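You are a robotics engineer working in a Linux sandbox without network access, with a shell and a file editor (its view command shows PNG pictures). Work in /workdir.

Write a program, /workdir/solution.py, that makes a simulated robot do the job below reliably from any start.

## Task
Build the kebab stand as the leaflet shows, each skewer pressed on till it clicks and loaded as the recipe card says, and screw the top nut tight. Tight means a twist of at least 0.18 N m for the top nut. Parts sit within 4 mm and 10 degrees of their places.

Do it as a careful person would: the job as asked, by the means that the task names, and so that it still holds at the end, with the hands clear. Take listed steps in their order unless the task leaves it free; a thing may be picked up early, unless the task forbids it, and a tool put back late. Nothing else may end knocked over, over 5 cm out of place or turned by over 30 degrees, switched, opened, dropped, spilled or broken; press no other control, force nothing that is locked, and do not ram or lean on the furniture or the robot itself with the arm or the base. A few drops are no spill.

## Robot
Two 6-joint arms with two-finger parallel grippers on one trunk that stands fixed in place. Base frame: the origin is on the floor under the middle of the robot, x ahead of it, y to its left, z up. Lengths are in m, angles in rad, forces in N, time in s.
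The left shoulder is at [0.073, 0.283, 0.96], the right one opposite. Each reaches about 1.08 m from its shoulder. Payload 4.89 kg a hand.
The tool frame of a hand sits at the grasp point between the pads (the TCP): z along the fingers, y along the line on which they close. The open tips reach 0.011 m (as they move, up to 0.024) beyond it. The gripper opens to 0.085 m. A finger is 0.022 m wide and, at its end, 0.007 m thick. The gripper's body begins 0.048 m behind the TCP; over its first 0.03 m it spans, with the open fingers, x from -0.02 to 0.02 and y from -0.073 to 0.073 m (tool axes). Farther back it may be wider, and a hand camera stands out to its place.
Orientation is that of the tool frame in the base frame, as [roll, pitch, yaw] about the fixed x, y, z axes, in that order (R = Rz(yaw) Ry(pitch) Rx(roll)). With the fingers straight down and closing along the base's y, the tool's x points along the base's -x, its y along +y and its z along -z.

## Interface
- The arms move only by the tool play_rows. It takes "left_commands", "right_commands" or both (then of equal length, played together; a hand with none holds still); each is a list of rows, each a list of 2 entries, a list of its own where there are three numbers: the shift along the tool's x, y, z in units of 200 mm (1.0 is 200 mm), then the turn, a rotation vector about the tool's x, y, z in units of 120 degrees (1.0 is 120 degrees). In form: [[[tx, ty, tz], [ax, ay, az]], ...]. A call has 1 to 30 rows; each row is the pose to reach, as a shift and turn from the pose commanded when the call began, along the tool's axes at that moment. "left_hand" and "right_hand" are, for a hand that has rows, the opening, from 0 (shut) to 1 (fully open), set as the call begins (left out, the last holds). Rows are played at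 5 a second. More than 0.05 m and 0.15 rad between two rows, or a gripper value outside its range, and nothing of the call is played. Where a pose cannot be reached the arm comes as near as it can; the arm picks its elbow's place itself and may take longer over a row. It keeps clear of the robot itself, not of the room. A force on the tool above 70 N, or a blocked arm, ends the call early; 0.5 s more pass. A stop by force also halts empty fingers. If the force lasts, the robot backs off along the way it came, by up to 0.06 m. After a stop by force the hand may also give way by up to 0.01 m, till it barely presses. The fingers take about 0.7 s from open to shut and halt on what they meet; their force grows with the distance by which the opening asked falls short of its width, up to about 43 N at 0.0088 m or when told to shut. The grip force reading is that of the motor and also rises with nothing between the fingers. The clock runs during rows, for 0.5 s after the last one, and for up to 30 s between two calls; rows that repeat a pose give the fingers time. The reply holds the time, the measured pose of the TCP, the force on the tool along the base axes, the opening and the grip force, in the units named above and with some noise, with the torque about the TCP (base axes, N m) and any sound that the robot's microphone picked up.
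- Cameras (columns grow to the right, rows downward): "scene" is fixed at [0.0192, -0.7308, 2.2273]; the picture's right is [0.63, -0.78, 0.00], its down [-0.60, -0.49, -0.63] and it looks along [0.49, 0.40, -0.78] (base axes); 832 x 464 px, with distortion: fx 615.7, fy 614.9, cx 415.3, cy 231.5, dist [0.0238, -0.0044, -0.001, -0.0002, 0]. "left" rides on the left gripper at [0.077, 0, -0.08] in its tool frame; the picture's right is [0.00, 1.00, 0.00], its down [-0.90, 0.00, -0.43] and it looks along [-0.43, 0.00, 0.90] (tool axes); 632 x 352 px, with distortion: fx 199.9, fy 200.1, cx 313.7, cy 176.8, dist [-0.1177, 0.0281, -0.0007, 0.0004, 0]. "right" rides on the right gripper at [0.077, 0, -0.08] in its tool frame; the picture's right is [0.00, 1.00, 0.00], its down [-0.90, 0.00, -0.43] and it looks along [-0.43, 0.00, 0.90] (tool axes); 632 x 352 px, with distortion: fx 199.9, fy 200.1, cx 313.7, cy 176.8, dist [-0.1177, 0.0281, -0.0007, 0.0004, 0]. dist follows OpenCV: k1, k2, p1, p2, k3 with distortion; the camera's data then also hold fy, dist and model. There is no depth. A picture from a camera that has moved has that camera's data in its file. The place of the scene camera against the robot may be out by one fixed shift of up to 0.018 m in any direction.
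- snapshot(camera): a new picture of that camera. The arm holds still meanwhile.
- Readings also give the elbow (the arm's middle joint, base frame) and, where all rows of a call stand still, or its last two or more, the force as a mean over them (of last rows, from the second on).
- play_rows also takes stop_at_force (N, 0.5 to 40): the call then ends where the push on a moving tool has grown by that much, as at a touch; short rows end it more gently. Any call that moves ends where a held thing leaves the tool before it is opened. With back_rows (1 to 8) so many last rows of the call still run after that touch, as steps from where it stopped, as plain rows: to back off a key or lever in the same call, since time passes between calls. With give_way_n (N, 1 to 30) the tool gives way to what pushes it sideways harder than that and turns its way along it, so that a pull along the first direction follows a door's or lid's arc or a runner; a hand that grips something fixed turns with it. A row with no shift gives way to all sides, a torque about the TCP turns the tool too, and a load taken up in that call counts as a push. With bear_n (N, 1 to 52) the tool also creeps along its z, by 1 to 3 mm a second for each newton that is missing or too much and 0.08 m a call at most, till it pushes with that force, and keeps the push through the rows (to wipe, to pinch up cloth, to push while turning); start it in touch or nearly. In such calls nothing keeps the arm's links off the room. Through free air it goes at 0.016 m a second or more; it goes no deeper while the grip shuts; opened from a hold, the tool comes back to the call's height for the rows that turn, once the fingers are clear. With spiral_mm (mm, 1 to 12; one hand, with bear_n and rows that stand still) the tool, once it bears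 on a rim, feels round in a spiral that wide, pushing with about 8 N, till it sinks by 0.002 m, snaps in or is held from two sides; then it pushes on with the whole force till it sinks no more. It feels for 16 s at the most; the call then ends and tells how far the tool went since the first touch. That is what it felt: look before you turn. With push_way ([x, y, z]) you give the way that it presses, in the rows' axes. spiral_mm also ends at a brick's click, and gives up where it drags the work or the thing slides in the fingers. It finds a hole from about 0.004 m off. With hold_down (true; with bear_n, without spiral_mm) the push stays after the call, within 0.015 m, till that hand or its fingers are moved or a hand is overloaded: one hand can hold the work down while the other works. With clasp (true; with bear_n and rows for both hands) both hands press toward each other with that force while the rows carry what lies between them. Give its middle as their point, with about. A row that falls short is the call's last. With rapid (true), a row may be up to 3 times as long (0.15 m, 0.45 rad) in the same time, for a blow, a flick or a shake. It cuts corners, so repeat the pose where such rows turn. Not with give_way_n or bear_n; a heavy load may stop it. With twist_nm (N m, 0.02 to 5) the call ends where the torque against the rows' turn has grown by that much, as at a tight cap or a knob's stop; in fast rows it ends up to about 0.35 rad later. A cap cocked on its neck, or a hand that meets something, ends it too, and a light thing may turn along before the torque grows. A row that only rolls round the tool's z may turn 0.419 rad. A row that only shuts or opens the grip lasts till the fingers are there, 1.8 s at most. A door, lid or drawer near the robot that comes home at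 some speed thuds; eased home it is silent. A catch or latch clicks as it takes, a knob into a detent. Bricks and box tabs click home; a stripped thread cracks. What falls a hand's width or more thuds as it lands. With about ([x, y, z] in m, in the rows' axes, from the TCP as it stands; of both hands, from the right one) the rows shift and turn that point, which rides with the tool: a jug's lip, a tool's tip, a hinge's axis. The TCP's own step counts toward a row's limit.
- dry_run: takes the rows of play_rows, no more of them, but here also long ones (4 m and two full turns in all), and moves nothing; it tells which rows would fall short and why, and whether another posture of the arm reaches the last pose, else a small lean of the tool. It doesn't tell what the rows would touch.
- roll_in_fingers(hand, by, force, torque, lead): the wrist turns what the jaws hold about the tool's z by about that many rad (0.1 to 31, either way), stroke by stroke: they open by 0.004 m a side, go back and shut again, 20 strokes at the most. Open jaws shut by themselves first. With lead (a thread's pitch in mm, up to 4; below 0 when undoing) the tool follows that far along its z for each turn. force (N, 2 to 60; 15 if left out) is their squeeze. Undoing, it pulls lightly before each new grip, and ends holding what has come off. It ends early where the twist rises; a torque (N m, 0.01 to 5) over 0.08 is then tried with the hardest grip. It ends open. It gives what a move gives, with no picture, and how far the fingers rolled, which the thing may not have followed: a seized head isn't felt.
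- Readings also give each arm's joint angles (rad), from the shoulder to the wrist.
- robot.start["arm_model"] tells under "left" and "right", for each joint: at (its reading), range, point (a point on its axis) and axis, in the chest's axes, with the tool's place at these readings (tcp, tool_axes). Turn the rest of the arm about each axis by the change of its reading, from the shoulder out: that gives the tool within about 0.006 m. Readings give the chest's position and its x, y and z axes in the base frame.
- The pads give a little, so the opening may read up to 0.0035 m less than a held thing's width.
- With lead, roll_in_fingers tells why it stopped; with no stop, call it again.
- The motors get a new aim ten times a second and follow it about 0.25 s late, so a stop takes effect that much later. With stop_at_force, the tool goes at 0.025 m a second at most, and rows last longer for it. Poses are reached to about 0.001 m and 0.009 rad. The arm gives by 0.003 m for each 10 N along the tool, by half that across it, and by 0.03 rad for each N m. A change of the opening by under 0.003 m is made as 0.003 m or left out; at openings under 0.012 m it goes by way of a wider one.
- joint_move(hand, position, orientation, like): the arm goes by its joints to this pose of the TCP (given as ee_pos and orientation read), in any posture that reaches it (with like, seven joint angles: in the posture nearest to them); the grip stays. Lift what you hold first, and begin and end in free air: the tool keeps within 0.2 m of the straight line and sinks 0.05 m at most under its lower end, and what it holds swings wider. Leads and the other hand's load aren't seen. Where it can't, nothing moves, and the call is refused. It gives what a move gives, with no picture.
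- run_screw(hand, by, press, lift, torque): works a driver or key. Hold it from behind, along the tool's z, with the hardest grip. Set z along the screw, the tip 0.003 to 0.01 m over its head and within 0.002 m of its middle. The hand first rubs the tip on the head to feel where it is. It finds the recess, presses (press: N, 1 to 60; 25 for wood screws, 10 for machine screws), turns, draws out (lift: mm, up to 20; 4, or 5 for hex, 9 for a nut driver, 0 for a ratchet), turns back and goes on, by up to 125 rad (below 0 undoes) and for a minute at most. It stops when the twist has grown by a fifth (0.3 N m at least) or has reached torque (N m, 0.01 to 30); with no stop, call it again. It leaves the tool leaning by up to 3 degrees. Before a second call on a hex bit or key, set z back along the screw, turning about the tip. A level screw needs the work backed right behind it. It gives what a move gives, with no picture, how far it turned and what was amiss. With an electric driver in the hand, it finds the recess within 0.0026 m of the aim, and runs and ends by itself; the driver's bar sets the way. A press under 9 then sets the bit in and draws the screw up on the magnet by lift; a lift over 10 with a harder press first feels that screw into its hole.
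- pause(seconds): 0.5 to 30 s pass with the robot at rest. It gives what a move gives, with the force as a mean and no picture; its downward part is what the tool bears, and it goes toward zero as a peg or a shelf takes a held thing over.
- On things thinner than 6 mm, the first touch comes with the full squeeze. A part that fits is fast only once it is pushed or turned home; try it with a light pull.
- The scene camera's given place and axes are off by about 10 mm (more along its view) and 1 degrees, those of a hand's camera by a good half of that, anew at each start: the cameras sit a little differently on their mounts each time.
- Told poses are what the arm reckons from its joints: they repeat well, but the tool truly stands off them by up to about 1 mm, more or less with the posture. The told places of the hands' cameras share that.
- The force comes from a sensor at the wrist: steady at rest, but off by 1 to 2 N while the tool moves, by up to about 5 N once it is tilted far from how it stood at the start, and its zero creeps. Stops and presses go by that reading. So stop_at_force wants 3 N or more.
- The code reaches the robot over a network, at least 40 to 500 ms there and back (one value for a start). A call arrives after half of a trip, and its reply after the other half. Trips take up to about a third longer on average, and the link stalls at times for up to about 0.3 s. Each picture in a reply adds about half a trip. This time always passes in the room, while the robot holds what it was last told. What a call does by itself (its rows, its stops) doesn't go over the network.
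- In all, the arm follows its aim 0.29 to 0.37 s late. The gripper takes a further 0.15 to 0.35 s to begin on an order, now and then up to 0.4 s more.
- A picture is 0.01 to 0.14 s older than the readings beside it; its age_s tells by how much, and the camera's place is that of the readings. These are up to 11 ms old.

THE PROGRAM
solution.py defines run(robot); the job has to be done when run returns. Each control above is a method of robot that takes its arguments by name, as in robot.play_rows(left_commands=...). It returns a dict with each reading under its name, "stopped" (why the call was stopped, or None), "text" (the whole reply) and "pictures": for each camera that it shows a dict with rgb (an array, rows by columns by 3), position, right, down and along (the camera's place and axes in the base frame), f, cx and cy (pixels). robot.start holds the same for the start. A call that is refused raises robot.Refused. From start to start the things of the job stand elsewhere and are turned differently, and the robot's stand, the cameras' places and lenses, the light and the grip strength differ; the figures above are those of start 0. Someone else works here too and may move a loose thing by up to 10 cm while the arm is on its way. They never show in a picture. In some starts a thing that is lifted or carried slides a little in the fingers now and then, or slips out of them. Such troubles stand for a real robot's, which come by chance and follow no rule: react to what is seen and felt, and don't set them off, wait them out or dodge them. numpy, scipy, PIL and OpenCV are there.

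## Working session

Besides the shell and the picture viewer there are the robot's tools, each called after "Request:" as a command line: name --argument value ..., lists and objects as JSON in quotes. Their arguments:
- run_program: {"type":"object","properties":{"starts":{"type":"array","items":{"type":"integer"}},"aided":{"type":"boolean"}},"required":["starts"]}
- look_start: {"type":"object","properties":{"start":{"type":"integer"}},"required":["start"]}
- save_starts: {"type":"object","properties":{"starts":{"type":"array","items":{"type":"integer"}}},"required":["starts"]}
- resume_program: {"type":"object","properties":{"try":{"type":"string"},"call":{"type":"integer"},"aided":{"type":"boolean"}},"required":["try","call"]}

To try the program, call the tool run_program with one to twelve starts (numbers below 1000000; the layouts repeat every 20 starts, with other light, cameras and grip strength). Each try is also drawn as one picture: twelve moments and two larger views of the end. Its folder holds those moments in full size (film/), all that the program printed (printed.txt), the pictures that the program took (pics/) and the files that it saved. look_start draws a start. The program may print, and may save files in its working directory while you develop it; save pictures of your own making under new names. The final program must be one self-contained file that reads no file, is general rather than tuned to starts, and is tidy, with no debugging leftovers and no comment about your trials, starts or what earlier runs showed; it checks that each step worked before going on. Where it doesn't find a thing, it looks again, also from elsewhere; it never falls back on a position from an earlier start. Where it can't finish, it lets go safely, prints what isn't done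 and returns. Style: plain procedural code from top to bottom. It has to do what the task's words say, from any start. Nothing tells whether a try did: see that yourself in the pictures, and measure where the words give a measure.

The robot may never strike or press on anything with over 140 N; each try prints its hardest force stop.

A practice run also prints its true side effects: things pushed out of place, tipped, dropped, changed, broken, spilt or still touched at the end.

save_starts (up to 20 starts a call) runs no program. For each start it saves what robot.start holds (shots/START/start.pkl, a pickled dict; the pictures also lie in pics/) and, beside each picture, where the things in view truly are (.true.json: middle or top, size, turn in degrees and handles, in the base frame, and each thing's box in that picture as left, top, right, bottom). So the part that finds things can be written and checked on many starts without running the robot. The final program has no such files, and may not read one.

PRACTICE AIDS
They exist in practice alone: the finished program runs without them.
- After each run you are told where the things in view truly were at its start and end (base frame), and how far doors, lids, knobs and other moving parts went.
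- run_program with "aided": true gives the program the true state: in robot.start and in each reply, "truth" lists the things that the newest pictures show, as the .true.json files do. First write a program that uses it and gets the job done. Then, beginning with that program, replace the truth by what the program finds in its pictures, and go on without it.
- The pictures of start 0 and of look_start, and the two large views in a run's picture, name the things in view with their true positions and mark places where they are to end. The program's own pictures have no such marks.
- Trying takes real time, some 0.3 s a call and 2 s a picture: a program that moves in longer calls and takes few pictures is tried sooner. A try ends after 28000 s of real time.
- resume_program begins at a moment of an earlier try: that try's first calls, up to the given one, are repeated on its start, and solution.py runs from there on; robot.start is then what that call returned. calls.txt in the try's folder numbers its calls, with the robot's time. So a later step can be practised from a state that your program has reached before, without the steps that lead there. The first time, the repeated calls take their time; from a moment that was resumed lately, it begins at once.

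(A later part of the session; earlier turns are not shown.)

```bash
cd /workdir; cat src/c_plan.py; sed -n 215,230p src/b_vision.py
```

```text
# ---------------------------------------------------------------- room for the arm

GRIP = {  # height of the grip on the thing, its depth beyond the TCP, the thing's width there, opening to hold with
    "skewer": (0.112, 0.0, 0.005, 0.0), "holder": (0.015, 0.015, 0.024, 0.0),
    "cup": (0.010, 0.015, 0.054, 0.048), "nut": (0.017, 0.015, 0.033, 0.0),
    "corn": (0.010, 0.015, 0.048, 0.043), "onion": (0.011, 0.015, 0.045, 0.040),
    "courgette": (0.011, 0.015, 0.041, 0.036), "tomato": (0.011, 0.015, 0.040, 0.034),
}
PLAY = 0.014                                # how much wider than a thing the fingers open for it
HOVER = 0.055                               # how far over a grip the hand stops to look
PARKED = {hand: np.array([0.5, 0.5 * side, 1.05, 0.0, 0.0]) for hand, side in SIDE.items()}


def row_of_balls(start, end, radius):
    count = 2 + int(np.linalg.norm(np.subtract(end, start)) / max(radius, 0.005))
    return np.insert(np.linspace(start, end, count), 3, radius, 1)


def ring_of_balls(ring, height, radius):
    count = 2 + int(2 * np.pi * ring / max(1.3 * radius, 0.007))
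    return np.insert(ring * heading(np.arange(count) * 2 * np.pi / count) + height * UP, 3, radius, 1)


def balls_of(kind, pose):
    """Balls that make up a thing at this pose."""
    radius, height = SIZE[kind]
    if kind == "stand":
        parts = [ring_of_balls(0.089, 0.016, 0.005), row_of_balls((0.1, 0, 0.012), (0.14, 0, 0.012), 0.014),
                 row_of_balls((0, 0, 0), (0, 0, height - 0.003), 0.003), [(0, 0, COLLAR_TOP - TABLE - 0.004, 0.009)],
                 np.insert(PEG_RADIUS * heading(PEG_ANGLES) + (PEG_TOP - TABLE - 0.005) * UP, 3, 0.005, 1)]
    elif kind == "rack":
        parts = [row_of_balls((-0.068, y, 0.007), (0.068, y, 0.007), 0.009) for y in (-0.018, 0.018)]
    elif kind == "skewer":
        parts = [row_of_balls((0, 0, 0.02), (0, 0, height - 0.003), 0.003), [(0, 0, 0.011, radius)]]
    elif kind == "holder":
        parts = [row_of_balls((0, 0, 0.002), 0.057 * heading(step * 2 * np.pi / 3), 0.004) for step in range(3)]
        parts.append([(0, 0, 0.009, radius)])
    else:
        parts = [ring_of_balls(radius - 0.006, level, 0.006) for level in (0.006, height - 0.006)]
        parts.append([(0, 0, height / 2, height / 2)])
    balls = np.concatenate(parts)
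    return np.column_stack([apply(pose, balls[:, :3]), balls[:, 3]])


def sign_balls():
    """Balls along the faces of the signs, which lean back and may overhang to the side."""
    parts = []
    for height in np.arange(0.005, SIGN_HEIGHT, 0.02):
        foot = ndimage.minimum_filter1d(job.signs[:, 0], 1 + 2 * int(0.2 * height / CELL))
        face = np.broadcast_arrays(foot + SIGN_LEAN * height + 0.016, job.signs[:, 1], TABLE + height - 0.007, 0.016)
        parts.append(np.column_stack(face)[::9])
    return np.concatenate(parts)


def obstacles(without=None):
    things = [thing for thing in job.things if thing is not without and thing is not job.held]
    return np.concatenate([sign_balls()] + [balls_of(thing.kind, thing.pose) for thing in things])


def arm_layout(hand, poses):
    """For each hand pose, how much reach the arm has to spare, and points along its wrist and forearm."""
    tools = tool_frames(poses)
    along, shoulder = tools[:, :3, 2], job.shoulder[hand]
    wrist = tools[:, :3, 3] - 0.242 * along
    distance = np.linalg.norm((wrist - shoulder)[:, :2], axis=1)
    azimuth = np.arctan2(*(wrist - shoulder)[:, 1::-1].T) + SIDE[hand] * np.arcsin(np.minimum(0.134 / distance, 1))
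    across = heading(azimuth + np.pi / 2)
    link = np.cross(along, across)
    link /= np.linalg.norm(link, axis=1, keepdims=True)
    knuckle = wrist - 0.1 * link
    forearm_end = knuckle + SIDE[hand] * 0.134 * across
    span = np.linalg.norm(forearm_end - shoulder, axis=1, keepdims=True)
    back = (shoulder - forearm_end) / span
    bend = np.arccos(np.clip((span ** 2 + 0.392 ** 2 - 0.425 ** 2) / (2 * 0.392 * span), -1, 1))
    forearm = np.cos(bend) * back + np.sin(bend) * np.cross(across, back)
    roll = np.arctan2(np.sum(link * tools[:, :3, 1], 1), -np.sum(link * tools[:, :3, 0], 1))
    roll = poses[:, 3] - azimuth + wrap(-roll - poses[:, 3] + azimuth)
    spare = [0.808 - span[:, 0], span[:, 0] - 0.25, 0.1 * (2.95 - abs(roll)), SIDE[hand] * poses[:, 1] + 0.33]
    points = [wrist + 0.06 * along, wrist + 0.03 * along, (knuckle + forearm_end) / 2]
    points += [wrist - length * link for length in (0, 0.04, 0.08, 0.115)]
    points += [forearm_end + length * forearm for length in (0, 0.05, 0.1, 0.15, 0.2, 0.25)]
    return np.min(spare, 0), np.stack(points, 1)


def clearance(hand, poses, width, balls, load=NO_BALLS, overreach=0.0):
    """For each hand pose, the room round the hand, the arm and the load (in the tool's frame); -1 if out of reach."""
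    spare, arm = arm_layout(hand, poses)
    reached, room = spare > -overreach, np.full(len(poses), -1.0)
    if not reached.any():
        return room
    tools, arm = tool_frames(poses[reached]), arm[reached]
    low, high = gripper_boxes(width)
    corners = np.where(np.array(list(itertools.product((0, 1), repeat=3)))[:, None], low, high).reshape(-1, 3)
    corners = np.concatenate([corners, corners * [1, -1, 1], load[:, :3] - load[:, 3:] * [0, 0, 0.5]])
    outer = np.einsum("pij,cj->pci", tools[:, :3, :3], corners) + tools[:, None, :3, 3]
    tall = balls[balls[:, 2] > arm[..., 2].min() - 0.12]
    to_arm = (cdist(arm.reshape(-1, 3), tall[:, :3]) - tall[:, 3]).reshape(len(arm), -1).min(1, initial=1)
    gaps = [4 * (outer[..., 2] - floor_under(outer)).min(1), (np.minimum(to_arm, arm[..., 2].min(1) - BOARD) - 0.048) / 2]
    near = balls[cdist(tools[:, :3, 3] - 0.05 * tools[:, :3, 2], balls[:, :3]).min(0) < 0.16 + load[:, 2].max(initial=0)]
    local = np.einsum("pbi,pij->pbj", near[:, :3] - tools[:, None, :3, 3], tools[:, :3, :3]).astype(np.float32)
    for ball in load:
        gaps.append((np.linalg.norm(local - ball[:3], axis=-1) - near[:, 3]).min(1, initial=1) - ball[3])
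    local[..., 1] = abs(local[..., 1])
    for box in zip(low, high):
        gaps.append((np.linalg.norm(local - local.clip(*box), axis=-1) - near[:, 3]).min(1, initial=1))
    room[reached] = np.min(gaps, 0)
    return room


def between(start, end, step=0.009):
    """Evenly spaced hand poses from one to the other."""
    return np.linspace(start, end, 2 + int(way_length(start, end) / step))


def way_length(start, end):
    change = np.subtract(end, start)
    return np.hypot(np.linalg.norm(change[..., :3], axis=-1), 0.15 * np.linalg.norm(change[..., 3:], axis=-1))


def plan_way(hand, start, goal, width, load):
    """The corners of a short way with room to spare from one hand pose to another."""
    balls, nodes = obstacles(), [start, goal]
    for end, other in ((start, goal), (goal, start)):
        inward = np.arctan2(*(job.shoulder[hand] - end[:3])[1::-1])
        shifts = [np.zeros(3)] + [back * heading(inward + turn) for back in (0.04, 0.1, 0.2) for turn in (-0.8, 0, 0.8)]
        for rise, shift, source in itertools.product((0.0, 0.03, 0.07, 0.12, 0.19), shifts, (end, other)):
            nodes.append([*(end[:3] + rise * UP + shift), *source[3:]])
    nodes = np.array(nodes)
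    overreach = max(0.002 - arm_layout(hand, nodes[:1])[0][0], 0.004)
    room = clearance(hand, nodes, width, balls, load, overreach)

    def wanted(poses, margin):
        near_ends = [room[end] - 0.002 + 5 * margin * way_length(poses, nodes[end]) for end in (0, 1)]
        return np.minimum(np.minimum(near_ends[0], np.maximum(near_ends[1], 0.0)), margin).clip(min(room[0] - 0.002, 0))

    def clear(poses, margin):
        return np.all(clearance(hand, poses, width, balls, load, overreach) >= wanted(poses, margin))

    def over_table(poses):
        return not len(load) or table_margin(poses).min() > min(0.05, table_margin(nodes[:2]).min() - 0.005)

    for margin in (0.025, 0.012, 0.004):
        open_nodes = set(np.flatnonzero((room > wanted(nodes, margin)) & (nodes[:, 2] < 1.15))) | {0, 1}
        queue = [(0.0, 0.0, [0])]
        for _ in range(20000):
            if not queue:
                break
            _, length, route = heapq.heappop(queue)
            if route[-1] not in open_nodes:
                continue
            poses = between(nodes[route[-2:][0]], nodes[route[-1]])
            if not over_table(poses) or not clear(poses, margin):
                continue
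            if route[-1] == 1:
                return nodes[route[1:]]
            open_nodes.remove(route[-1])
            for index in open_nodes:
                total = length + way_length(nodes[route[-1]], nodes[index]) + 0.05
                heapq.heappush(queue, (total + 2 * way_length(nodes[index], goal), total, route + [index]))
    raise Trouble(f"the {hand} hand has no clear way to where it has to go")


# ---------------------------------------------------------------- choosing how to take a thing

TILTS = np.radians([0, -5, 5, -10, -15, 10, -20, -25, 15, -32, -39, -46])
YAWS = np.radians(np.arange(-210, 211, 10))
STROKE = np.pi / 3                          # the nut is turned by whole flats


def grip_poses(kind, places, yaws, tilt):
    """Hand poses that hold a thing which stands at these places, as [place, yaw, 5]."""
    height, depth = GRIP[kind][:2]
    poses = np.zeros((len(places), len(yaws), 5))
    poses[..., 3], poses[..., 4] = yaws, tilt
    poses[..., :3] = np.array(places)[:, None] + (height + 0.008 * abs(np.sin(tilt)) * (depth > 0)) * UP
    poses[..., :3] -= depth * tool_frames(poses)[..., :3, 2]
    return poses


def way_down_costs(hand, kind, poses, balls, least=0.002):
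    """The cost of coming down through grip poses as far as each of them; infinite where there is no room."""
    room = np.minimum(*[clearance(hand, poses.reshape(-1, 5), GRIP[kind][2] + play, balls) for play in (0, PLAY)])
    room = np.minimum.accumulate(room.reshape(poses.shape[:2]))
    return np.where(room > least, 2 * np.maximum(1 - room / 0.014, 0) ** 2 + 0.05 * abs(poses[..., 3]), np.inf)


def pick_options(hand, thing, tilt, balls):
    """The grips on a thing, one for each yaw, and their costs."""
    place, yaws = middle_of(thing), YAWS
    leaning = lean_of(thing.pose) > 0.1
    place[2] = BOARD - 0.002 if leaning else thing.pose[2, 3]
    if thing.kind == "nut":
        yaws = wrap(yaw_of(thing.pose) + STROKE / 2, STROKE) + STROKE * np.arange(-3, 4)
    poses = grip_poses(thing.kind, place + np.outer([HOVER, HOVER / 2, 0], UP), yaws, tilt)
    costs = way_down_costs(hand, thing.kind, poses, balls)[-1]
    costs += 2 * leaning * np.sin(yaws - yaw_of(thing.pose)) ** 2
    costs += 0.5 * (thing.kind == "holder") * (1 - np.cos(3 * (yaws + np.pi - yaw_of(thing.pose))))
    return poses[-1], costs


def place_options(hand, kind, goal, yaws, tilt, balls):
    """For each yaw, the best height at which to let go of a thing at its goal, and the cost."""
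    heights = np.linspace(goal.hover, goal.release[0], 2 + int((goal.hover - goal.release[0]) / 0.011))
    places = [(*goal.place, height) for height in heights]
    costs = way_down_costs(hand, kind, grip_poses(kind, places, yaws, tilt), balls)
    costs += np.where(heights > goal.release[1] + 1e-6, np.inf, 20 * (heights - heights[-1]))[:, None]
    if kind == "nut":
        costs += way_down_costs(hand, kind, grip_poses(kind, places, yaws - STROKE, tilt), balls)
    if goal.on_stand:
        eyes = np.append(goal.place, TABLE) - 0.077 * heading(yaws)
        costs += 3 * np.linalg.norm(eyes - job.stand.pose[:3, 3], axis=1)
        costs += 0.25 * (1 + np.cos(yaws - yaw_of(job.stand.pose)))
    return heights[costs.argmin(0)], costs.min(0)


def plan_carry(thing, goal, hands=SIDE):
    """The cheapest way to take a thing and bring it to a goal with one hand, or None."""
    balls, best = obstacles(thing), SimpleNamespace(cost=np.inf)
    for tilt, hand in itertools.product(TILTS, hands):
        cost = max(4 * tilt, -2 * tilt) + 0.1 * (hand != job.hand) - 0.5 * SIDE[hand] * (thing.pose[1, 3] + goal.place[1])
        if cost > best.cost:
            continue
        grips, pick_costs = pick_options(hand, thing, tilt, balls)
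        if np.isinf(pick_costs).all():
            continue
        yaws = YAWS
        if thing.kind == "holder" and goal.on_stand:
            yaws = YAWS + wrap(goal.yaw - yaw_of(thing.pose), YAWS[1] - YAWS[0])
        releases, place_costs = place_options(hand, thing.kind, goal, yaws, tilt, balls)
        turns = yaws - grips[:, 3, None]
        costs = cost + pick_costs[:, None] + place_costs + 0.1 * abs(turns)
        if thing.kind == "holder" and goal.on_stand:
            costs[abs(wrap(turns - goal.yaw + yaw_of(thing.pose), 2 * np.pi / 3)) > 0.01] = np.inf
        pick, place = np.unravel_index(costs.argmin(), costs.shape)
        if costs.min() < best.cost:
            best = SimpleNamespace(cost=costs.min(), hand=hand, grip=grips[pick], yaw=yaws[place], tilt=tilt,
                                   release=releases[place], goal=goal)
    return best if best.cost < np.inf else None


def stack(peg):
    """What is on a peg, or with None on the post, from the bottom up."""
    things = [thing for thing in job.things if thing.placed and thing.peg == peg and thing is not job.stand]
    return sorted(things, key=lambda thing: thing.pose[2, 3])


def stand_goal(kind, peg=None):
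    """Where a thing goes on the stand, and its heights: over its rod, at the rod's end, when let go, and seated."""
    place, yaw = job.stand.pose[:2, 3], yaw_of(job.stand.pose) + PEG_ANGLES[0]
    if peg is not None:
        place = apply(job.stand.pose, PEG_RADIUS * heading(PEG_ANGLES[peg]))[:2]
    if kind == "skewer":
        entry, seat = PEG_TOP, PEG_SEAT
    elif kind in FOODS:
        entry = PEG_SEAT + SIZE["skewer"][1]
        seat = PEG_SEAT + FOOT_HEIGHT + sum(SIZE[thing.kind][1] for thing in stack(peg)[1:])
    else:
        entry = POST_TOP
        seat = COLLAR_TOP + sum(SIZE[part][1] for part in POST_PARTS[:POST_PARTS.index(kind)])
    release = np.maximum(seat + 0.008, (0.81, entry - 0.035)) if kind in FOODS else (seat, seat)
    return SimpleNamespace(place=place, yaw=yaw, hover=entry + (0.05 if kind == "skewer" else 0.015), entry=entry,
                           release=release, seat=seat, on_stand=True, peg=peg)


def free_spots(thing):
    """Goals on the flat table or board with room all round them, those near the stand and the robot first."""
    spots = ground_grid(0.02, 0.76).reshape(-1, 3)
    balls, radius = obstacles(thing), 0.06 if thing.kind in ("holder", "skewer") else SIZE[thing.kind][0]
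    room = (cdist(spots, balls[:, :3]) - balls[:, 3]).min(1) - radius
    edge = board_distance(spots)
    free = (room > 0.02) & (table_margin(spots) > radius + 0.025) & (sign_margin(spots) > 0.08)
    free &= (edge > radius + 0.01) | (edge < -radius - 0.005) & (thing.kind != "skewer")
    free &= np.linalg.norm(spots[:, :2] - job.stand.pose[:2, 3], axis=1) > 0.12
    cost = np.linalg.norm(spots - [0.7, 0.05, 0.76], axis=1) + 0.5 * np.linalg.norm(spots - thing.pose[:3, 3], axis=1)
    goals = []
    for index in np.argsort(cost - 4 * np.minimum(room, 0.05)):
        if free[index] and all(np.linalg.norm(spots[index, :2] - goal.place) > 0.05 for goal in goals):
            level = BOARD if edge[index] < 0 else TABLE
            goals.append(SimpleNamespace(place=spots[index, :2], hover=level + 0.04, release=(level, level),
                                         seat=level, on_stand=False))
    return goals


def plan_step(pieces, goal):
    """Which of these things to take and how: straight to the goal, or to a spot from where that is easier."""
    options = [(plan_carry(thing, goal), thing) for thing in pieces if lean_of(thing.pose) < 0.1]
    options = [(plan.cost, plan, thing) for plan, thing in options if plan]
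    if not any(cost < 2.4 for cost, _, _ in options) and pieces[0].kind != "skewer":
        for thing in pieces:
            pose = thing.pose
            for spot in free_spots(thing)[:10]:
                plan = plan_carry(thing, spot)
                thing.pose = frame([*spot.place, spot.seat], yaw_of(pose))
                onward = plan and plan_carry(thing, goal)
                thing.pose = pose
                if onward:
                    options.append((plan.cost + onward.cost + 0.5, plan, thing))
                    break
    if not options:
        raise Trouble(f"no hand can bring the {pieces[0].kind} to its place")
    return min(options, key=lambda option: option[0])[1:]
    """How far points lie in front of the signs."""
    return np.interp(points[..., 1], job.signs[:, 1], job.signs[:, 0]) - points[..., 0]


def on_table(points):
    return (table_margin(points) > -0.005) & (sign_margin(points) > 0)


# ---------------------------------------------------------------- calibrating a hand's camera

def find_hole(view, guess, reach):
    """Where the view shows the dark hole of a piece of food, on the level of this guess at it; or None."""
    step, edge = 0.0005, 24
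    grid = ground_grid(step, guess[2], np.repeat(guess[:2], 2) + (reach + edge * step) * np.array([-1, 1, -1, 1]))
    pixels = project(view, grid)
    offset = camera(view)[0] - guess
```

```bash
cd /workdir; cat src/d_fallen.py src/d_move.py
```

```text
# ---------------------------------------------------------------- finding things that have fallen

END_RADII = {"skewer": (0.011, 0.001), "nut": (0.012, 0.017)}       # at the underside and the top, where they differ
DRUM = dict(WALL, skewer=(0.011, 0.0, FOOT_HEIGHT), nut=(0.017, 0.016, 0.028))      # the part that is looked for


def unit(vectors):
    return vectors / np.maximum(np.linalg.norm(vectors, axis=-1, keepdims=True), 1e-9)


def axis_frame(position, axis):
    """A frame with this axis for its z; it leans the way of its yaw."""
    result = frame(position, np.arctan2(axis[1], axis[0]))
    result[:3, :3] = result[:3, :3] @ Rotation.from_rotvec([0, np.arccos(unit(axis)[2]), 0]).as_matrix()
    return result


def floor_gap(kind, bases, axes):
    """How far things at these places and with these axes are above what lies under them."""
    downhill = unit(axes * axes[..., 2:] - UP)
    radii = END_RADII.get(kind, (SIZE[kind][0] - 0.001,) * 2)
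    lowest = [bases + height * axes + radius * downhill for height, radius in zip((0, SIZE[kind][1]), radii)]
    return np.minimum(*[points[..., 2] - floor_under(points) for points in lowest])


def apart(points, things, distance):
    return np.all([np.linalg.norm(points[..., :2] - thing.pose[:2, 3], axis=-1) > distance for thing in things], 0)


def weighed(views, weights):
    """Copies of these views whose pictures are one or more weighted sums of red, green and blue."""
    images = [cv2.GaussianBlur(view.rgb @ np.float32(weights).T, (0, 0), 0.7) for view in views]
    return [SimpleNamespace(**vars(view), image=image) for view, image in zip(views, images)]


def mean_over(views, cue, points, *arguments):
    """The mean of a cue at these points over the views that show them; near views count more."""
    total, weights = 0, 8
    for view in views:
        sight = points - camera(view)[0]
        distance = np.linalg.norm(sight, axis=-1)
        weight = sample(view.mask, project(view, points)) * (distance < 0.6) / np.maximum(distance, 0.25) ** 2
        if weight.any():
            total, weights = total + weight * cue(view, sight, points, *arguments), weights + weight
    return total / weights


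def bar_cue(view, sight, points, ways, inner, outer):
    """How much these points look like the middle of a bar between these half widths that runs one of these ways."""
    cue, pixels = 0, project(view, points)
    for way in ways:
        aside = np.cross(way, unit(sight))
        step = (project(view, points + outer * unit(aside)) - pixels) / outer
        left, *middle, right = (sample(view.image, pixels + offset * step) for offset in (-outer, -inner, inner, outer))
        ridge = (abs(sum(middle) - left - right) - 1.2 * abs(left - right)).max(-1) - 0.01
        cue = np.maximum(cue, np.log1p(ridge.clip(0) / 0.05) / 3 * np.minimum(2 * np.linalg.norm(aside, axis=-1), 1))
    return cue


def drum_cue(view, sight, bases, axes, kind):
    """How well the outlines of things at these places and with these axes stand out, and the holes in them."""
    radius, low, high = DRUM[kind]
    first, turns = unit(np.cross(sight, [0.6, 0.8, 0])), heading(np.arange(24) * np.pi / 12)
    outward = turns[:, :1] * first + turns[:, 1:2] * unit(np.cross(sight, first))
    along = np.sum(outward * axes, -1, keepdims=True)
    across = unit(outward - along * axes)
    rim = bases + np.where(along > 0, high, low) * axes + radius * across
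    inner, outer = ([sample(view.image, project(view, rim + side * step * outward)) for step in (0.001, 0.003)]
                    for side in (-1, 1))
    contrast = np.arcsinh(np.subtract(inner, outer) / 0.05) / 2
    if kind == "skewer":
        return abs(contrast).max(-1).mean((0, -1))[:, None]
    facing = -np.sum(unit(sight) * axes, -1)
    hole = bases + (facing > 0)[..., None] * SIZE[kind][1] * axes
    middle, around = (sample(view.rgb, project(view, hole + size * across[:, ::4])).max(-1) for size in (0.001, 0.008))
    darkness = 1 - middle.mean(1, keepdims=True) / (around.min(1, keepdims=True) + 0.02)
    return contrast.mean((0, -1))[:, None] + 0.6 * darkness.clip(0) * (-facing if kind == "nut" else abs(facing)).clip(0)


def rod_search(area, views, others):
    """Guesses at a skewer in this area, from thin lines that were not there at first, and their judge."""
    now, at_first = (weighed(some, [GREY_ON_BLUE, (0.24, 0.28, 0.28)]) for some in (views, job.first_views))

    def novelty(cue, points, *arguments):
        change = mean_over(now, cue, points, *arguments) - 0.8 * mean_over(at_first, cue, points, *arguments)
        return change * apart(points, others, 0.005) * on_table(points)

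    def judge(bases, axes):
        bases, axes = bases[:, None], axes[:, None]
        rod = novelty(bar_cue, bases + np.linspace(0.021, 0.129, 18)[:, None] * axes, [axes], 0.0005, 0.0055)
        foot = novelty(bar_cue, bases + np.array([-0.005, 0.003, 0.009, 0.015])[:, None] * axes, [axes], 0.007, 0.016)
        foot = foot @ [-0.15, 0.35, 0.3, 0.35] + novelty(drum_cue, bases, axes, "skewer")[:, 0]
        return np.sqrt(rod.clip(0) + 0.01).mean(1) ** 2 * (0.6 + foot) * (axes[:, 0, 2] > -0.35)

    grid = np.array([ground_grid(0.003, TABLE + height, area) for height in 0.004 + 0.0012 * np.arange(9) ** 2])
    ways, strips = [*heading(np.arange(4) * np.pi / 4), UP], np.array_split(grid, grid.shape[2] // 30, 2)
    shown = np.concatenate([novelty(bar_cue, strip, ways, 0.0005, 0.0055) for strip in strips], 2)
    peaks = shown == ndimage.maximum_filter(shown, (1, 3, 3))
    seeds = grid[peaks][np.argsort(-shown[peaks])[:2000]]
    first, second = np.nonzero(abs(cdist(seeds[:170], seeds[:170]) - 0.06) < 0.04)
    axes = unit(seeds[second] - seeds[first])
    bases = seeds[first] - np.random.uniform(0.015, 0.06, (len(first), 1)) * axes
    feet = np.insert(seeds[:, :2], 2, floor_under(seeds), 1)
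    return np.concatenate([bases, feet]), np.concatenate([axes, np.tile(UP, (len(feet), 1))]), judge


def lump_search(kind, area, views, others):
    """Guesses at a piece of food, the cup or the nut in this area, from where its colour shows, and their judge."""
    maps, views = colour_maps(views, 0.76, area), weighed(views, INSIDE[kind])

    def judge(bases, axes):
        square = np.cos(2 * np.arccos(axes[:, 2].clip(-1, 1))) ** 40
        shown = mean_over(views, drum_cue, bases[:, None], axes[:, None], kind)[:, 0]
        return shown * (1 + 0.2 * square) * apart(bases, others, 0.025)

    found = candidates(kind, maps, 4, on_table(maps["grid"]) & apart(maps["grid"], others, 0.025))
    places = [place for score, place, _ in found if score >= 0.3 * found[0][0]]
    axes = unit(np.random.normal(size=(2500, 4, 3)) * [(1, 1, 1), (1, 1, 1), (1, 1, 0), (0, 0, 1)]).reshape(-1, 3)
    bases = np.random.permutation(np.resize(np.insert(places, 2, TABLE, 1), axes.shape))
    bases += np.random.uniform(-0.015, 0.015, axes.shape)
    bases -= np.mean(DRUM[kind][1:]) * axes
    return bases - floor_gap(kind, bases, axes)[:, None] * UP, axes, judge


def find_fallen(thing, area, views):
    """The pose of a thing that lies anyhow in this area: guesses at it are improved by trial and error."""
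    kind = thing.kind
    alike = ("skewer", "stand") if kind == "skewer" else FOODS
    others = [other for other in job.things if other.kind in alike and other is not thing]
    bases, axes, judge = rod_search(area, views, others) if kind == "skewer" else lump_search(kind, area, views, others)
    half, child = SIZE[kind][1] / 2, np.arange(30)[:, None, None]
    for spread in 0.003 * 0.85 ** np.arange(16):
        gap = floor_gap(kind, bases, axes)
        scores = judge(bases, axes) / (1 + np.maximum(20 * (gap - 0.002), -100 * (gap + 0.001)).clip(0))
        best = np.argsort(-scores)[:20]
        base, axis = bases[best[0]], axes[best[0]]
        noise = spread * (child > 0) * np.random.normal(size=(len(child), len(best), 7))
        middles = bases[best] + (half + 50 * half * noise[..., 6:]) * axes[best] + noise[..., :3] / 2
        axes = unit(np.where(child < 25, half, -half) * axes[best] + noise[..., 3:6] / 2)
        bases, axes = (middles - half * axes).reshape(-1, 3), axes.reshape(-1, 3)
    job.score = scores.max()
    if scores.max() < (0.14 if kind == "skewer" else 0.3):
        raise Trouble(f"a {kind} is missing")
    if kind not in END_RADII and axis[2] < 0:
        base, axis = base + 2 * half * axis, -axis
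    return axis_frame(base, axis)


def seen_standing(thing, views):
    """Whether a thing stands as it should on the table or the board, about where it is thought to; notes where."""
    kind, place = thing.kind, thing.pose[:2, 3]
    if lean_of(thing.pose) > 0.5 or floor_under(place) == PAN_FLOOR:
        return False
    pose = food_pose(kind, place, views) if kind in FOODS else frame([*place, floor_under(place)])
    pose, share = measure(kind, pose, steep_views(views, pose[:3, 3]), 0.008, TURNS.get(kind, (0.0,)))
    if share > 0.7:
        thing.pose = pose
    return share > 0.7


# ---------------------------------------------------------------- choosing how to stand a fallen thing up

STATIONS = {"skewer": np.arange(0.03, 0.12, 0.01), "nut": (0.017, 0.023)}       # where along it a thing may be held
STEEP_TILTS = np.radians(np.arange(-60, 61, 7.5))


def fallen_grips(hand, thing, station, balls):
    """Hand poses that have this place on a fallen thing's axis between the fingers' ends, and their costs."""
    kind, point, width = thing.kind, apply(thing.pose, station * UP), GRIP[thing.kind][2]
    yaws = YAWS[::3] if abs(thing.pose[2, 2]) > 0.99 else yaw_of(thing.pose) + np.pi * np.arange(-1, 2)
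    overlaps = np.minimum([0.005, 0.009], point[2] - floor_under(point) - 0.0015)    # of the fingers, below that place
    overlaps, yaws, tilts = np.array(list(itertools.product(overlaps, yaws, STEEP_TILTS))).T
    poses = np.column_stack(np.broadcast_arrays(*point, yaws, tilts))
    poses[:, :3] -= finger_reach(width) * tool_frames(poses)[:, :3, 2] - np.outer(0.011 * abs(np.sin(tilts)), UP)
    poses[:, :3] += overlaps[:, None] / np.cos(tilts)[:, None] * tool_frames(poses)[:, :3, 2]
    way = poses + np.outer([HOVER, HOVER / 2, 0], [0, 0, 1, 0, 0])[:, None]
    costs = 3 * way_down_costs(hand, kind, way, balls, least=-0.002)[-1] + 300 * (0.009 - overlaps) + 3 * station
    sound = (overlaps > 0.004) & (clearance(hand, poses, width + PLAY, balls_of(kind, thing.pose)) > 0.002)
    return poses[sound & (costs < np.inf)], costs[sound & (costs < np.inf)]


def plan_righting(thing):
    """The cheapest way to take a fallen thing and set it on a free spot: upright, or for a start on its side."""
    (radius, height), balls, options = SIZE[thing.kind], obstacles(thing), []
    for hand, station in itertools.product(SIDE, STATIONS.get(thing.kind, [GRIP[thing.kind][0] + 0.006])):
        for pose, cost in zip(*fallen_grips(hand, thing, station, balls)):
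            lean = np.arctan2(thing.pose[:3, 2] @ heading(pose[3]), thing.pose[2, 2])
            for rest in (0, np.pi / 2, -np.pi / 2):
                tilt = pose[4] + wrap(lean - rest)
                if abs(tilt) < 1.1:
                    options.append((cost + pose[4] ** 2 + tilt ** 2 + 3 * abs(rest), hand, pose, tilt, rest))
    best, spots = SimpleNamespace(cost=np.inf), free_spots(thing)[:8]
    options = sorted(options, key=lambda option: option[0])[:60]
    for (cost, hand, pose, tilt, rest), (rank, spot) in itertools.product(options, enumerate(spots)):
        if cost > best.cost:
            break
        bases = np.append(spot.place, spot.seat + radius * abs(np.sin(rest))) - height / 2 * np.sin(rest) * heading(YAWS)
        poses = np.column_stack(np.broadcast_arrays(0, 0, 0, YAWS, tilt))
        poses[:, :3] = bases - (tool_frames(poses) @ np.linalg.inv(tool_frames(pose)) @ thing.pose)[:, :3, 3]
        costs = way_down_costs(hand, thing.kind, poses + np.outer([0.04, 0], [0, 0, 1, 0, 0])[:, None], balls)[-1]
        costs += cost + 0.1 * abs(YAWS - pose[3]) + 0.05 * rank
        if costs.min() < best.cost:
            goal = SimpleNamespace(place=bases[costs.argmin(), :2], seat=bases[0, 2])
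            best = SimpleNamespace(cost=costs.min(), hand=hand, grip=pose, yaw=YAWS[costs.argmin()], tilt=tilt, goal=goal)
    if best.cost == np.inf:
        raise Trouble(f"no hand can get at the fallen {thing.kind}")
    return best


# ---------------------------------------------------------------- moving

def note(reply):
    """Keep the newest readings."""
    for hand, side in SIDE.items():
        tool = frame(reply[f"{hand}_ee_pos"])
        tool[:3, :3] = Rotation.from_euler("xyz", reply[f"{hand}_orientation"]).as_matrix()
        joints = reply[f"{hand}_joint angles"]
        rolled = side * (joints[6] - joints[0])
        yaw = rolled + wrap(np.arctan2(-tool[0, 1], tool[1, 1]) - rolled)
        job.tool[hand], job.width[hand] = tool, reply[f"{hand}_gripper_width"]
        job.pose[hand] = np.array([*tool[:3, 3], yaw, np.arctan2(-tool[2, 0], -tool[2, 2])])
    job.reply, job.clicked = reply, job.clicked or "snap" in str(reply.get("heard"))


def send(hand, tools, **options):
    """Send the tool through these frames. Tells why the call ended early, if it did."""
    steps = np.linalg.inv(job.tool[hand]) @ tools
    turns = Rotation.from_matrix(steps[:, :3, :3]).as_rotvec() / np.radians(120)
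    rows = np.stack([steps[:, :3, 3] / 0.2, turns], 1).round(6).tolist()
    try:
        note(job.robot.play_rows(**{f"{hand}_commands": rows}, **options))
    except job.robot.Refused as refusal:
        raise Trouble(f"the robot refused a move: {refusal}")
    return job.reply["stopped"]


def wait(hand, rows=3):
    send(hand, np.array([job.tool[hand]] * rows))


def grips(hand, kind):
    """Whether the fingers feel a thing of this kind between them."""
    width, force = GRIP[kind][2], job.reply[f"{hand}_gripper_force"]
    return max(width - 0.006, 0.002) < job.width[hand] < width + 0.004 and force > 1.5


def play(hand, tools, **options):
    """Send the tool through these frames. Tells whether a touch or a twist has ended the call early."""
    stopped = send(hand, tools, **options)
    if stopped and "left the tool" in stopped:
        wait(hand, 6)
        stopped = None
        if job.held and grips(hand, job.held.kind):
            raise Trouble(f"the {job.held.kind} has shifted in the {hand} hand")
    if job.held and not grips(hand, job.held.kind):
        kind, job.held = job.held.kind, None
        job.dropped.add(kind)
        raise Trouble(f"the {kind} slipped out of the {hand} hand")
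    if stopped and not options.keys() & {"stop_at_force", "twist_nm", "bear_n"}:
        raise Trouble(f"the {hand} arm was stopped: {stopped}")
    return bool(stopped)


def eased(count):
    """The shares of a way that rows have covered if they start and end softly, and one row at rest."""
    share = np.append(np.arange(1, count + 1) / count, 1.0)
    return share ** 2 * (3 - 2 * share)


def move(hand, goal):
    """Go straight to a hand pose."""
    change = goal - job.pose[hand]
    count = 2 + int(max(np.linalg.norm(change[:3]) / 0.03, np.linalg.norm(change[3:]) / 0.09))
    legs = 1 + count // 27
    for end in np.linspace(job.pose[hand], goal, legs + 1)[1:]:
        start = job.pose[hand]
        play(hand, tool_frames(start + np.outer(eased(1 + count // legs), end - start)))
    if way_length(job.pose[hand], goal) > 0.012:
        raise Trouble(f"the {hand} hand did not get where it was sent")


def shift(hand, offset):
    """Move the hand by this much without turning it. An arm that was pressing on something needs a second go."""
    goal = job.tool[hand][:3, 3] + offset
    for _ in range(3):
        shares = eased(1 + int(np.linalg.norm(offset) / 0.015))
        play(hand, np.array([frame(share * offset) for share in shares]) @ job.tool[hand])
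        offset = goal - job.tool[hand][:3, 3]
        if np.linalg.norm(offset) < 0.003:
            return
    raise Trouble(f"the {hand} hand did not get where it was sent")


def rise_to(hand, height):
    """Go straight up to this height, or as far as the arm reaches."""
    rises = np.arange(0, height - job.pose[hand][2] + 0.002, 0.002)
    spare = arm_layout(hand, job.pose[hand] + np.outer(rises, [0, 0, 1, 0, 0]))[0]
    if np.any(spare > -0.006):
        shift(hand, rises[spare > -0.006][-1] * UP)


def lower(hand, depth, step, force=4):
    """Lower the hand by this much, in rows of this length. Tells whether it touched something on the way."""
    depths = np.linspace(0, depth, min(2 + int(abs(depth) / step), 30))[1:]
    return play(hand, np.array([frame(-down * UP) for down in depths]) @ job.tool[hand], stop_at_force=force)


def set_opening(hand, width):
    play(hand, job.tool[hand][None], **{f"{hand}_hand": min(width / 0.085, 1.0)})


def downward(hand):
    """The way straight down, in the tool's axes."""
    return (-job.tool[hand][2, :3]).tolist()


def travel(hand, goal):
    """Take a clear way to a hand pose; the other hand goes out of the way first."""
    if hand != job.hand:
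        travel(job.hand, PARKED[job.hand])
        job.hand = hand
    load = balls_of(job.held.kind, job.grasp) if job.held else NO_BALLS
    for corner in plan_way(hand, job.pose[hand], goal, job.width[hand], load):
        move(hand, corner)


def look(hand):
    return make_view(hand, job.robot.snapshot(camera=hand)["pictures"][hand], job.tool[hand], job.width[hand])
```

```bash
cd /workdir; cat src/e_survey.py; cat dev/tail.py dev/x3.py dev/x4.py
```

```text
# ---------------------------------------------------------------- looking over the table

SURVEY = {
    "right": [(0.68, -0.52, 1.03, 0, 0), (0.80, -0.50, 1.02, 1.5, 0), (0.78, -0.32, 1.0, 0, 0),
              (0.82, -0.22, 1.01, -1.5, 0), (0.72, 0.02, 0.98, -1.9, -0.1), (0.72, 0.02, 1.0, -0.9, 0),
              (0.70, -0.12, 1.03, 0, 0.1), (0.72, 0.05, 0.98, 0, 0.35), (0.72, 0.05, 0.98, 1.2, 0),
              (0.74, 0.05, 0.98, 2.2, -0.1), (0.78, 0.05, 0.98, 3.0, -0.5)],
    "left": [(0.68, 0.42, 1.03, 0, 0), (0.74, 0.28, 1.0, 0.9, 0), (0.76, 0.25, 0.98, 1.9, -0.1),
             (0.76, 0.05, 1.0, 0, 0), (0.76, 0.22, 0.98, -1.2, 0), (0.78, 0.22, 0.98, -2.2, -0.1),
             (0.84, 0.22, 0.98, -3.0, -0.5)],
}
OTHER_PLACES = [(0, 0, 0, 0, 0), (-0.04, 0.05, 0.01, 0.2, -0.1), (-0.02, -0.05, 0.02, -0.2, 0.1)]
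CARD_VIEWS = [(0.78, 0.15, 1.02, 0, 0.75), (0.72, 0.25, 1.04, 0, 0.7), (0.72, 0.02, 1.04, 0, 0.7)]
TURNS = {"stand": np.radians([-4, -2, 0, 2, 4]), "board": np.radians([-3, -1.5, 0, 1.5, 3]),
         "holder": np.radians([-4, 0, 4]), "nut": np.radians(np.arange(-30, 30, 6))}


def new_thing(kind, pose):
    return SimpleNamespace(kind=kind, pose=pose, placed=False, peg=None, plan=None)


def loose(kind):
    return [thing for thing in job.things if thing.kind == kind and not thing.placed]


def middle_of(thing):
    return apply(thing.pose, SIZE[thing.kind][1] / 2 * UP)


def steep_views(views, place):
    offsets = [camera(view)[0] - place for view in views]
    steepness = np.array([offset[2] / np.linalg.norm(offset) for offset in offsets])
    return [view for view, steep in zip(views, steepness) if steep > min(0.78, steepness.max() - 0.1)]


def move_stand(pose):
    """Note where the stand is now, with all that is on it."""
    change = pose @ np.linalg.inv(job.stand.pose)
    for thing in job.things:
        if thing.placed:
            thing.pose = change @ thing.pose
    job.stand.pose = pose


def survey():
    """Look over the whole table with both hands, each time from other places, and note where everything is."""
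    views = []
    for hand in sorted(SIDE, key=lambda hand: hand != job.hand):
        set_opening(hand, 0.085)
        poses = np.add(SURVEY[hand], OTHER_PLACES[job.surveys % len(OTHER_PLACES)])
        for pose in poses[clearance(hand, poses, 0.085, obstacles()) > 0.01]:
            travel(hand, pose)
            views.append(look(hand))
    job.surveys += 1
    for hand in SIDE.keys() - job.calibrated:
        calibrate(hand, [view for view in views if view.hand == hand])
        job.calibrated.add(hand)
    take_stock(views)
    job.first_views = job.first_views or views
    return views


def look_round(thing):
    """Views of a thing from all round, from as low and as near as the hand on its side can get."""
    middle, views = middle_of(thing), []
    hand = "left" if middle[1] > 0 else "right"
    inward = unit((job.shoulder[hand] - middle) * [1, 1, 0])
    spots = [(*middle[:2], TABLE + SIZE[thing.kind][1] + 0.09)]
    spots += [(*(middle + pull * inward)[:2], 0.97) for pull in (0, 0.05, 0.1, 0.15, 0.2)]
    set_opening(hand, 0.085)
    for yaw in np.radians(np.arange(150, -151, -60)) * (1 if job.pose[hand][3] > 0 else -1):
        poses = np.array([(*(spot - 0.05 * heading(yaw)), yaw, 0) for spot in spots])
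        for pose in poses[clearance(hand, poses, 0.085, obstacles()) > 0.02][:1]:
            travel(hand, pose)
            views.append(look(hand))
    if len(views) < 3:
        raise Trouble(f"the fallen {thing.kind} is out of reach")
    return views


def take_stock(views):
    high, low = colour_maps(views, 0.76), colour_maps(views, 0.743)
    _, place, yaw = candidates("board", low, 1)[0]
    job.board = measure("board", frame([*place, TABLE], yaw), views, 0.012, TURNS["board"])[0]
    find_table(low)
    allowed = on_table(high["grid"])

    _, place, yaw = candidates("stand", high, 1, allowed)[0]
    pose, share = measure("stand", frame([*place, TABLE], yaw), steep_views(views, [*place, TABLE]), 0.01, TURNS["stand"])
    if share < 0.4:
        raise Trouble("the stand is not to be seen")
    move_stand(pose)
    guesses = [("skewer", thing.pose) for thing in loose("skewer") if thing.pose[2, 3] < TABLE + 0.002]
    job.things = [job.stand] + [thing for thing in job.things if thing.placed and thing is not job.stand]
    allowed &= np.linalg.norm(high["grid"][..., :2] - pose[:2, 3], axis=-1) > SIZE["stand"][0] + 0.01

    _, place, yaw = candidates("rack", high, 1, allowed)[0]
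    rack = new_thing("rack", frame([*place, TABLE], yaw))
    guesses += [("skewer", rack.pose @ frame([slot, 0, RACK_FLOOR - TABLE])) for slot in (-0.05, 0, 0.05)]
    for kind in POST_PARTS:
        if len(stack(None)) <= POST_PARTS.index(kind):
            for _, place, yaw in candidates(kind, low if kind == "holder" else high, 3, allowed):
                guesses.append((kind, frame([*place, BOARD if board_distance(place) < 0 else TABLE], yaw)))
    for kind, pose in guesses:
        pose, share = measure(kind, pose, steep_views(views, pose[:3, 3]), 0.008, TURNS.get(kind, (0.0,)))
        if share > 0.5 and (kind == "skewer" or not loose(kind)):
            job.things.append(new_thing(kind, pose))
    job.things += [new_thing(kind, food_pose(kind, place, views)) for kind, place in food_candidates(high, 4, allowed)]
    job.things.append(rack)
    find_table(low, job.things)


def learn_recipe():
    job.card_looks += 1
    travel("left", np.array(CARD_VIEWS[(job.card_looks - 1) % len(CARD_VIEWS)], float))
    job.recipe = read_recipe(look("left"))
    for kind in FOODS:
        if sum(skewer.count(kind) for skewer in job.recipe) > len(loose(kind)):
            raise Trouble(f"the recipe card asks for more {kind} than is to be seen")


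# ======================================================================= DEV ONLY
import pickle as _pk, time as _tm, functools as _ft
np.set_printoptions(suppress=True, precision=4, linewidth=220)
_D = SimpleNamespace(n=0, truth={}, views=0, t0=_tm.time(), last=None, ctx='', lastview=None)
_KIND = {'top': 'nut', 'kebab': 'stand', 'butter': 'cup', 'three-armed': 'holder', 'upright': 'skewer'}
def _kind(t):
    n = t['name'].split()[0]; return _KIND.get(n, n)
class _Proxy:
    def __init__(s, robot): s.robot = robot; s.start = robot.start; s.Refused = robot.Refused
    def __getattr__(s, name):
        def call(**kw):
            import sys; who = sys._getframe(2).f_code.co_name
            _D.n += 1
            r = getattr(s.robot, name)(**kw)
            if name == 'snapshot': _D.last = r
            else:
                h = 'left' if 'left_commands' in kw else 'right'
                ex = {k: (np.round(v, 3) if k != 'push_way' else '') for k, v in kw.items() if not k.endswith('commands')}
                if ex or r['stopped'] or r.get('heard') or who == 'wait' or getattr(_D, 'all', 0):
                    print('  #%d t%.0f %s' % (_D.n, r['clock'], h[0]), ' '.join('%s=%s' % (k.split('_')[-1 if k.endswith('hand') else 0], v) for k, v in ex.items()), np.array(r[h + '_ee_pos']), 'F', r[h + '_wrist_force'], 'Tz', r[h + '_ft_torque'][2], 'w', r[h + '_gripper_width'], r[h + '_gripper_force'],
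                          ('STOP ' + r['stopped'].split(':', 1)[-1][:38]) if r['stopped'] else '', r.get('heard') or '')
            return r
        return call
def _true_base(t):
    k = _kind(t); c = np.array(t['centre']); a = np.radians(t['yaw'])
    if k == 'stand': c -= 0.0295 * heading(a)
    if k == 'holder': c -= 0.013 * heading(a + np.pi / 2); a += np.pi / 2
    return c, a
def _err(kind, pose):
    tr = [t for t in (_D.last or {}).get('truth', []) if _kind(t) == kind]
    if not tr: return 'no truth'
    mid = apply(pose, [0, 0, SIZE[kind][1] / 2]); t = min(tr, key=lambda t: np.linalg.norm(_true_base(t)[0] - mid)); c, a = _true_base(t)
    return 'err %s%s tilt %s' % (((mid - c) * 1000).round(1), ' yaw %.1f' % np.degrees(wrap(yaw_of(pose) - a, 2 * np.pi / 3)) if kind in ('stand', 'holder') else '', t['tilt'])
def _state():
    return {k: v for k, v in vars(job).items() if k not in ('robot', 'reply', 'first_views')}
_look = look
def look(hand):
    import sys
    pic = job.robot.snapshot(camera=hand)["pictures"][hand]
    view = make_view(hand, pic, job.tool[hand], job.width[hand]); _D.views += 1
    ctx = sys._getframe(1).f_code.co_name
    _pk.dump(dict(n=_D.n, ctx=ctx, hand=hand, pic=dict(pic), tool=job.tool[hand], width=job.width[hand], truth=_D.last.get('truth'), job=_state()), open('v%04d.pk' % _D.n, 'wb'))
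    if job.held: print('  #%d held %s in %s:' % (_D.n, job.held.kind, ctx), _err(job.held.kind, held_pose(hand)))
    for t in _D.last.get('truth') or []:
        k = _kind(t); on = np.linalg.norm(_true_base(t)[0][:2] - job.stand.pose[:2, 3]) < 0.1
        if ctx == 'survey' and job.surveys and k != 'stand' and (t['tilt'] > 24 or on and t['foot_top_z'][0] < (0.745 if k == 'skewer' else 0.76) or not on and t['foot_top_z'][0] > 0.752):
            key = (k, tuple(np.round(t['centre'], 2)))
            if key not in _D.truth: _D.truth[key] = 1; print('ODD #%d' % _D.n, k, t['centre'], 'tilt', t['tilt'], 'yaw', t['yaw'], t['foot_top_z'], 'pan' * int(on))
    return view
_measure = measure
def measure(kind, pose, views, *a, **k):
    p, q = _measure(kind, pose, views, *a, **k)
    if len(views) == 1 and _D.ctx != 'take_stock': print('  #%d measure %s q%.2f moved %s %.1f' % (_D.n, kind, q, ((p - pose)[:3, 3] * 1000).round(1), np.degrees(wrap(yaw_of(p) - yaw_of(pose)))), _err(kind, p))
    return p, q
def _wrap(name, show=lambda *a: ''):
    f = globals()[name]
    def g(*a, **k):
        if name.startswith(('fit_', 'clear_')): _pk.dump(_state(), open('s%04d.pk' % _D.n, 'wb'))
        print('#%d real %.0f %s' % (_D.n, _tm.time() - _D.t0, name.upper()), show(*a)); _D.ctx = name
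        r = f(*a, **k); _D.ctx = ''
        if name == 'take_stock': print('   mount', job.mount, '\n   ', ' '.join('%s%s%s' % (t.kind[:3], t.pose[:2, 3].round(3), '/' * int(lean_of(t.pose) > 0.1)) for t in job.things if not t.placed or t is job.stand))
        return r
    globals()[name] = g
for _n in ('survey', 'take_stock', 'clear_behind_stand', 'screw_tight', 'back_off'): _wrap(_n)
for _n in ('fit_food', 'fit_on_post', 'fit_skewer', 'fit_nut'): _wrap(_n, lambda *a: a)
_wrap('take', lambda t, p: '%s %s %s tilt %.0f yaw %.0f -> %.0f %s rel %.3f cost %.1f' % (t.kind, t.pose[:3, 3].round(3), p.hand, np.degrees(p.tilt), np.degrees(p.grip[3]), np.degrees(p.yaw), 'stand' if p.goal.on_stand else p.goal.place, p.release, p.cost))
_run = run
_out = open('log.txt', 'w'); _print = print
def print(*a):
    _print(*(a + ('#%d' % _D.n,) * str(a[0]).startswith('Trouble')), file=_out, flush=True)
    if str(a[0]).startswith(('END', 'CRASH', 'Not done')): _print('#%d' % _D.n, *[str(x)[:110] for x in a])
def run(robot):
    import traceback
    try: _run(_Proxy(robot))
    except Exception as e: print('CRASH', repr(e)); print(' ' + traceback.format_exc())
    try: verdict = _verdict(robot)
    except Exception as e: verdict = repr(e)
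    print('END real %.0f' % (_tm.time() - _D.t0), verdict)
def _verdict(robot):
    tr = robot.snapshot(camera='scene').get('truth')
    if not tr: return ''
    for t in (_D.last or {}).get('truth', []):
        if not any(u['name'] == t['name'] and np.linalg.norm(np.subtract(u['centre'], t['centre'])) < 0.01 for u in tr): tr.append(t)
    c, a = _true_base([t for t in tr if _kind(t) == 'stand'][0]); want = [('holder', [*c[:2], 0.869]), ('cup', [*c[:2], 0.889])]
    for peg, col in enumerate(job.recipe):
        z = 0.768
        for k in col: want.append((k, [*(c + 0.052 * heading(a + PEG_ANGLES[peg]))[:2], z + SIZE[k][1] / 2])); z += SIZE[k][1]
    bad = []
    for k, p in want:
        d = min([np.linalg.norm(_true_base(t)[0] - p) for t in tr if _kind(t) == k and t['tilt'] < 8] + [1])
        if d > 0.0035: bad.append('%s%.3f' % (k[:3], p[2]))
    return 'ALL IN PLACE' if not bad else 'MISSING ' + ' '.join(bad)
def _restore(robot, path):
    d = _pk.load(open(path, 'rb')); vars(job).update(d.get('job', d)); job.robot = robot; job.clicked = False; note(robot.start)
_find = find_fallen
def find_fallen(thing, area, views):
    t0 = _tm.time()
    try: p = _find(thing, area, views)
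    except Trouble: print('  #%d FIND %s failed score %.2f' % (_D.n, thing.kind, job.score)); raise
    print('  #%d FIND %s views %d score %.2f mid %s lean %.0f az %.0f' % (_D.n, thing.kind, len(views), job.score, apply(p, [0, 0, SIZE[thing.kind][1] / 2]).round(3), np.degrees(lean_of(p)), np.degrees(np.arctan2(p[1, 2], p[0, 2]))), _err(thing.kind, p), '%.0fs' % (_tm.time() - t0))
    return p
_pr = plan_righting
def plan_righting(thing):
    t0 = _tm.time(); p = _pr(thing)
    print('  #%d RIGHTING %s %s yaw %.0f tilt %.0f -> yaw %.0f tilt %.0f at %s seat %.3f cost %.1f %.0fs' % (_D.n, p.hand, p.grip[:3].round(3), *np.degrees([p.grip[3], p.grip[4], p.yaw, p.tilt]), p.goal.place.round(3), p.goal.seat, p.cost, _tm.time() - t0))
    return p
_wrap('recover')
_rng = np.random.default_rng()
def _drop(kind, peg=None, share=None):
    thing = fetch(kind, peg); plan = thing.plan; hand = plan.hand
    goal = carrying_pose(plan.goal.place, plan.goal.hover, plan.yaw, plan.tilt)
    way = [job.pose[hand]] + list(plan_way(hand, job.pose[hand], goal, job.width[hand], balls_of(kind, job.grasp)))
    poses = np.concatenate([between(a, b, 0.025)[1:] for a, b in zip(way, way[1:])])
    k = min(int(len(poses) * (_rng.uniform(0.15, 0.95) if share is None else share)), len(poses) - 2)
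    for c in range(0, k, 25): play(hand, tool_frames(poses[c:min(k, c + 25)]))
    job.held = None; job.dropped.add(kind)
    nxt = poses[k:k + 4]
    ok = np.abs(np.diff(np.vstack([job.pose[hand], nxt])[:, 3:], axis=0)).max() < 0.14
    send(hand, tool_frames(nxt if ok else job.pose[hand][None]), **{hand + '_hand': (GRIP[kind][2] + 0.008) / 0.085})
    print('DROP', kind, '#%d' % _D.n, job.pose[hand], ok); wait(hand, 8); back_off()
_play = play
def play(hand, tools, **o):
    steps = np.linalg.inv(np.concatenate([job.tool[hand][None], tools[:-1]])) @ tools
    if Rotation.from_matrix(steps[:, :3, :3]).magnitude().max() > 0.145:
        for t in tools:
            mid = job.tool[hand].copy(); d = np.linalg.inv(mid) @ t; h = np.eye(4); h[:3, 3] = d[:3, 3] / 2; h[:3, :3] = Rotation.from_rotvec(Rotation.from_matrix(d[:3, :3]).as_rotvec() / 2).as_matrix()
            _play(hand, np.array([mid @ h, t]), **o)
        return False
    return _play(hand, tools, **o)
def _test(kinds):
    def _run(robot):
        prepare(robot); travel('right', PARKED['right']); persist(survey); persist(learn_recipe); res = []
        for kind in kinds:
            try: _drop(kind, None if kind in POST_PARTS else int(_rng.integers(3)))
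            except Trouble as e: print('Trouble', e)
            for attempt in range(3):
                try:
                    back_off(); recover(survey()); res.append(kind[:3] + str(attempt)); break
                except Trouble as e: print('Trouble', e)
            else:
                res.append(kind[:3] + 'FAIL'); break
        withdraw(); _D.res = ' '.join(res)
    return _run
def _verdict(robot): return _D.res
_run = _test(["skewer", "corn", "nut", "skewer", "tomato", "onion"])
def _peek(label):
    for cam in ('right', 'scene'):
        r = job.robot.snapshot(camera=cam)
        for t in r.get('truth') or []:
            if _kind(t) == 'skewer': print(label, cam, t['centre'], t['tilt'], t['yaw'], t['foot_top_z'])
        cv2.imwrite('%s_%s.png' % (label, cam), r['pictures'][cam]['rgb'][..., ::-1])
def _run(robot):
    _restore(robot, '/workdir/runs/038_start1027/v0401.pk'); job.hand = 'right'; h = 'right'; job.held = None
    _peek('a'); lower(h, 0.026, 0.004); lower(h, 0.022, 0.0015, force=3); _peek('b')
    set_opening(h, 0.019); _peek('c'); rise_to(h, 0.927); _peek('d')
def _verdict(robot): return ''
```

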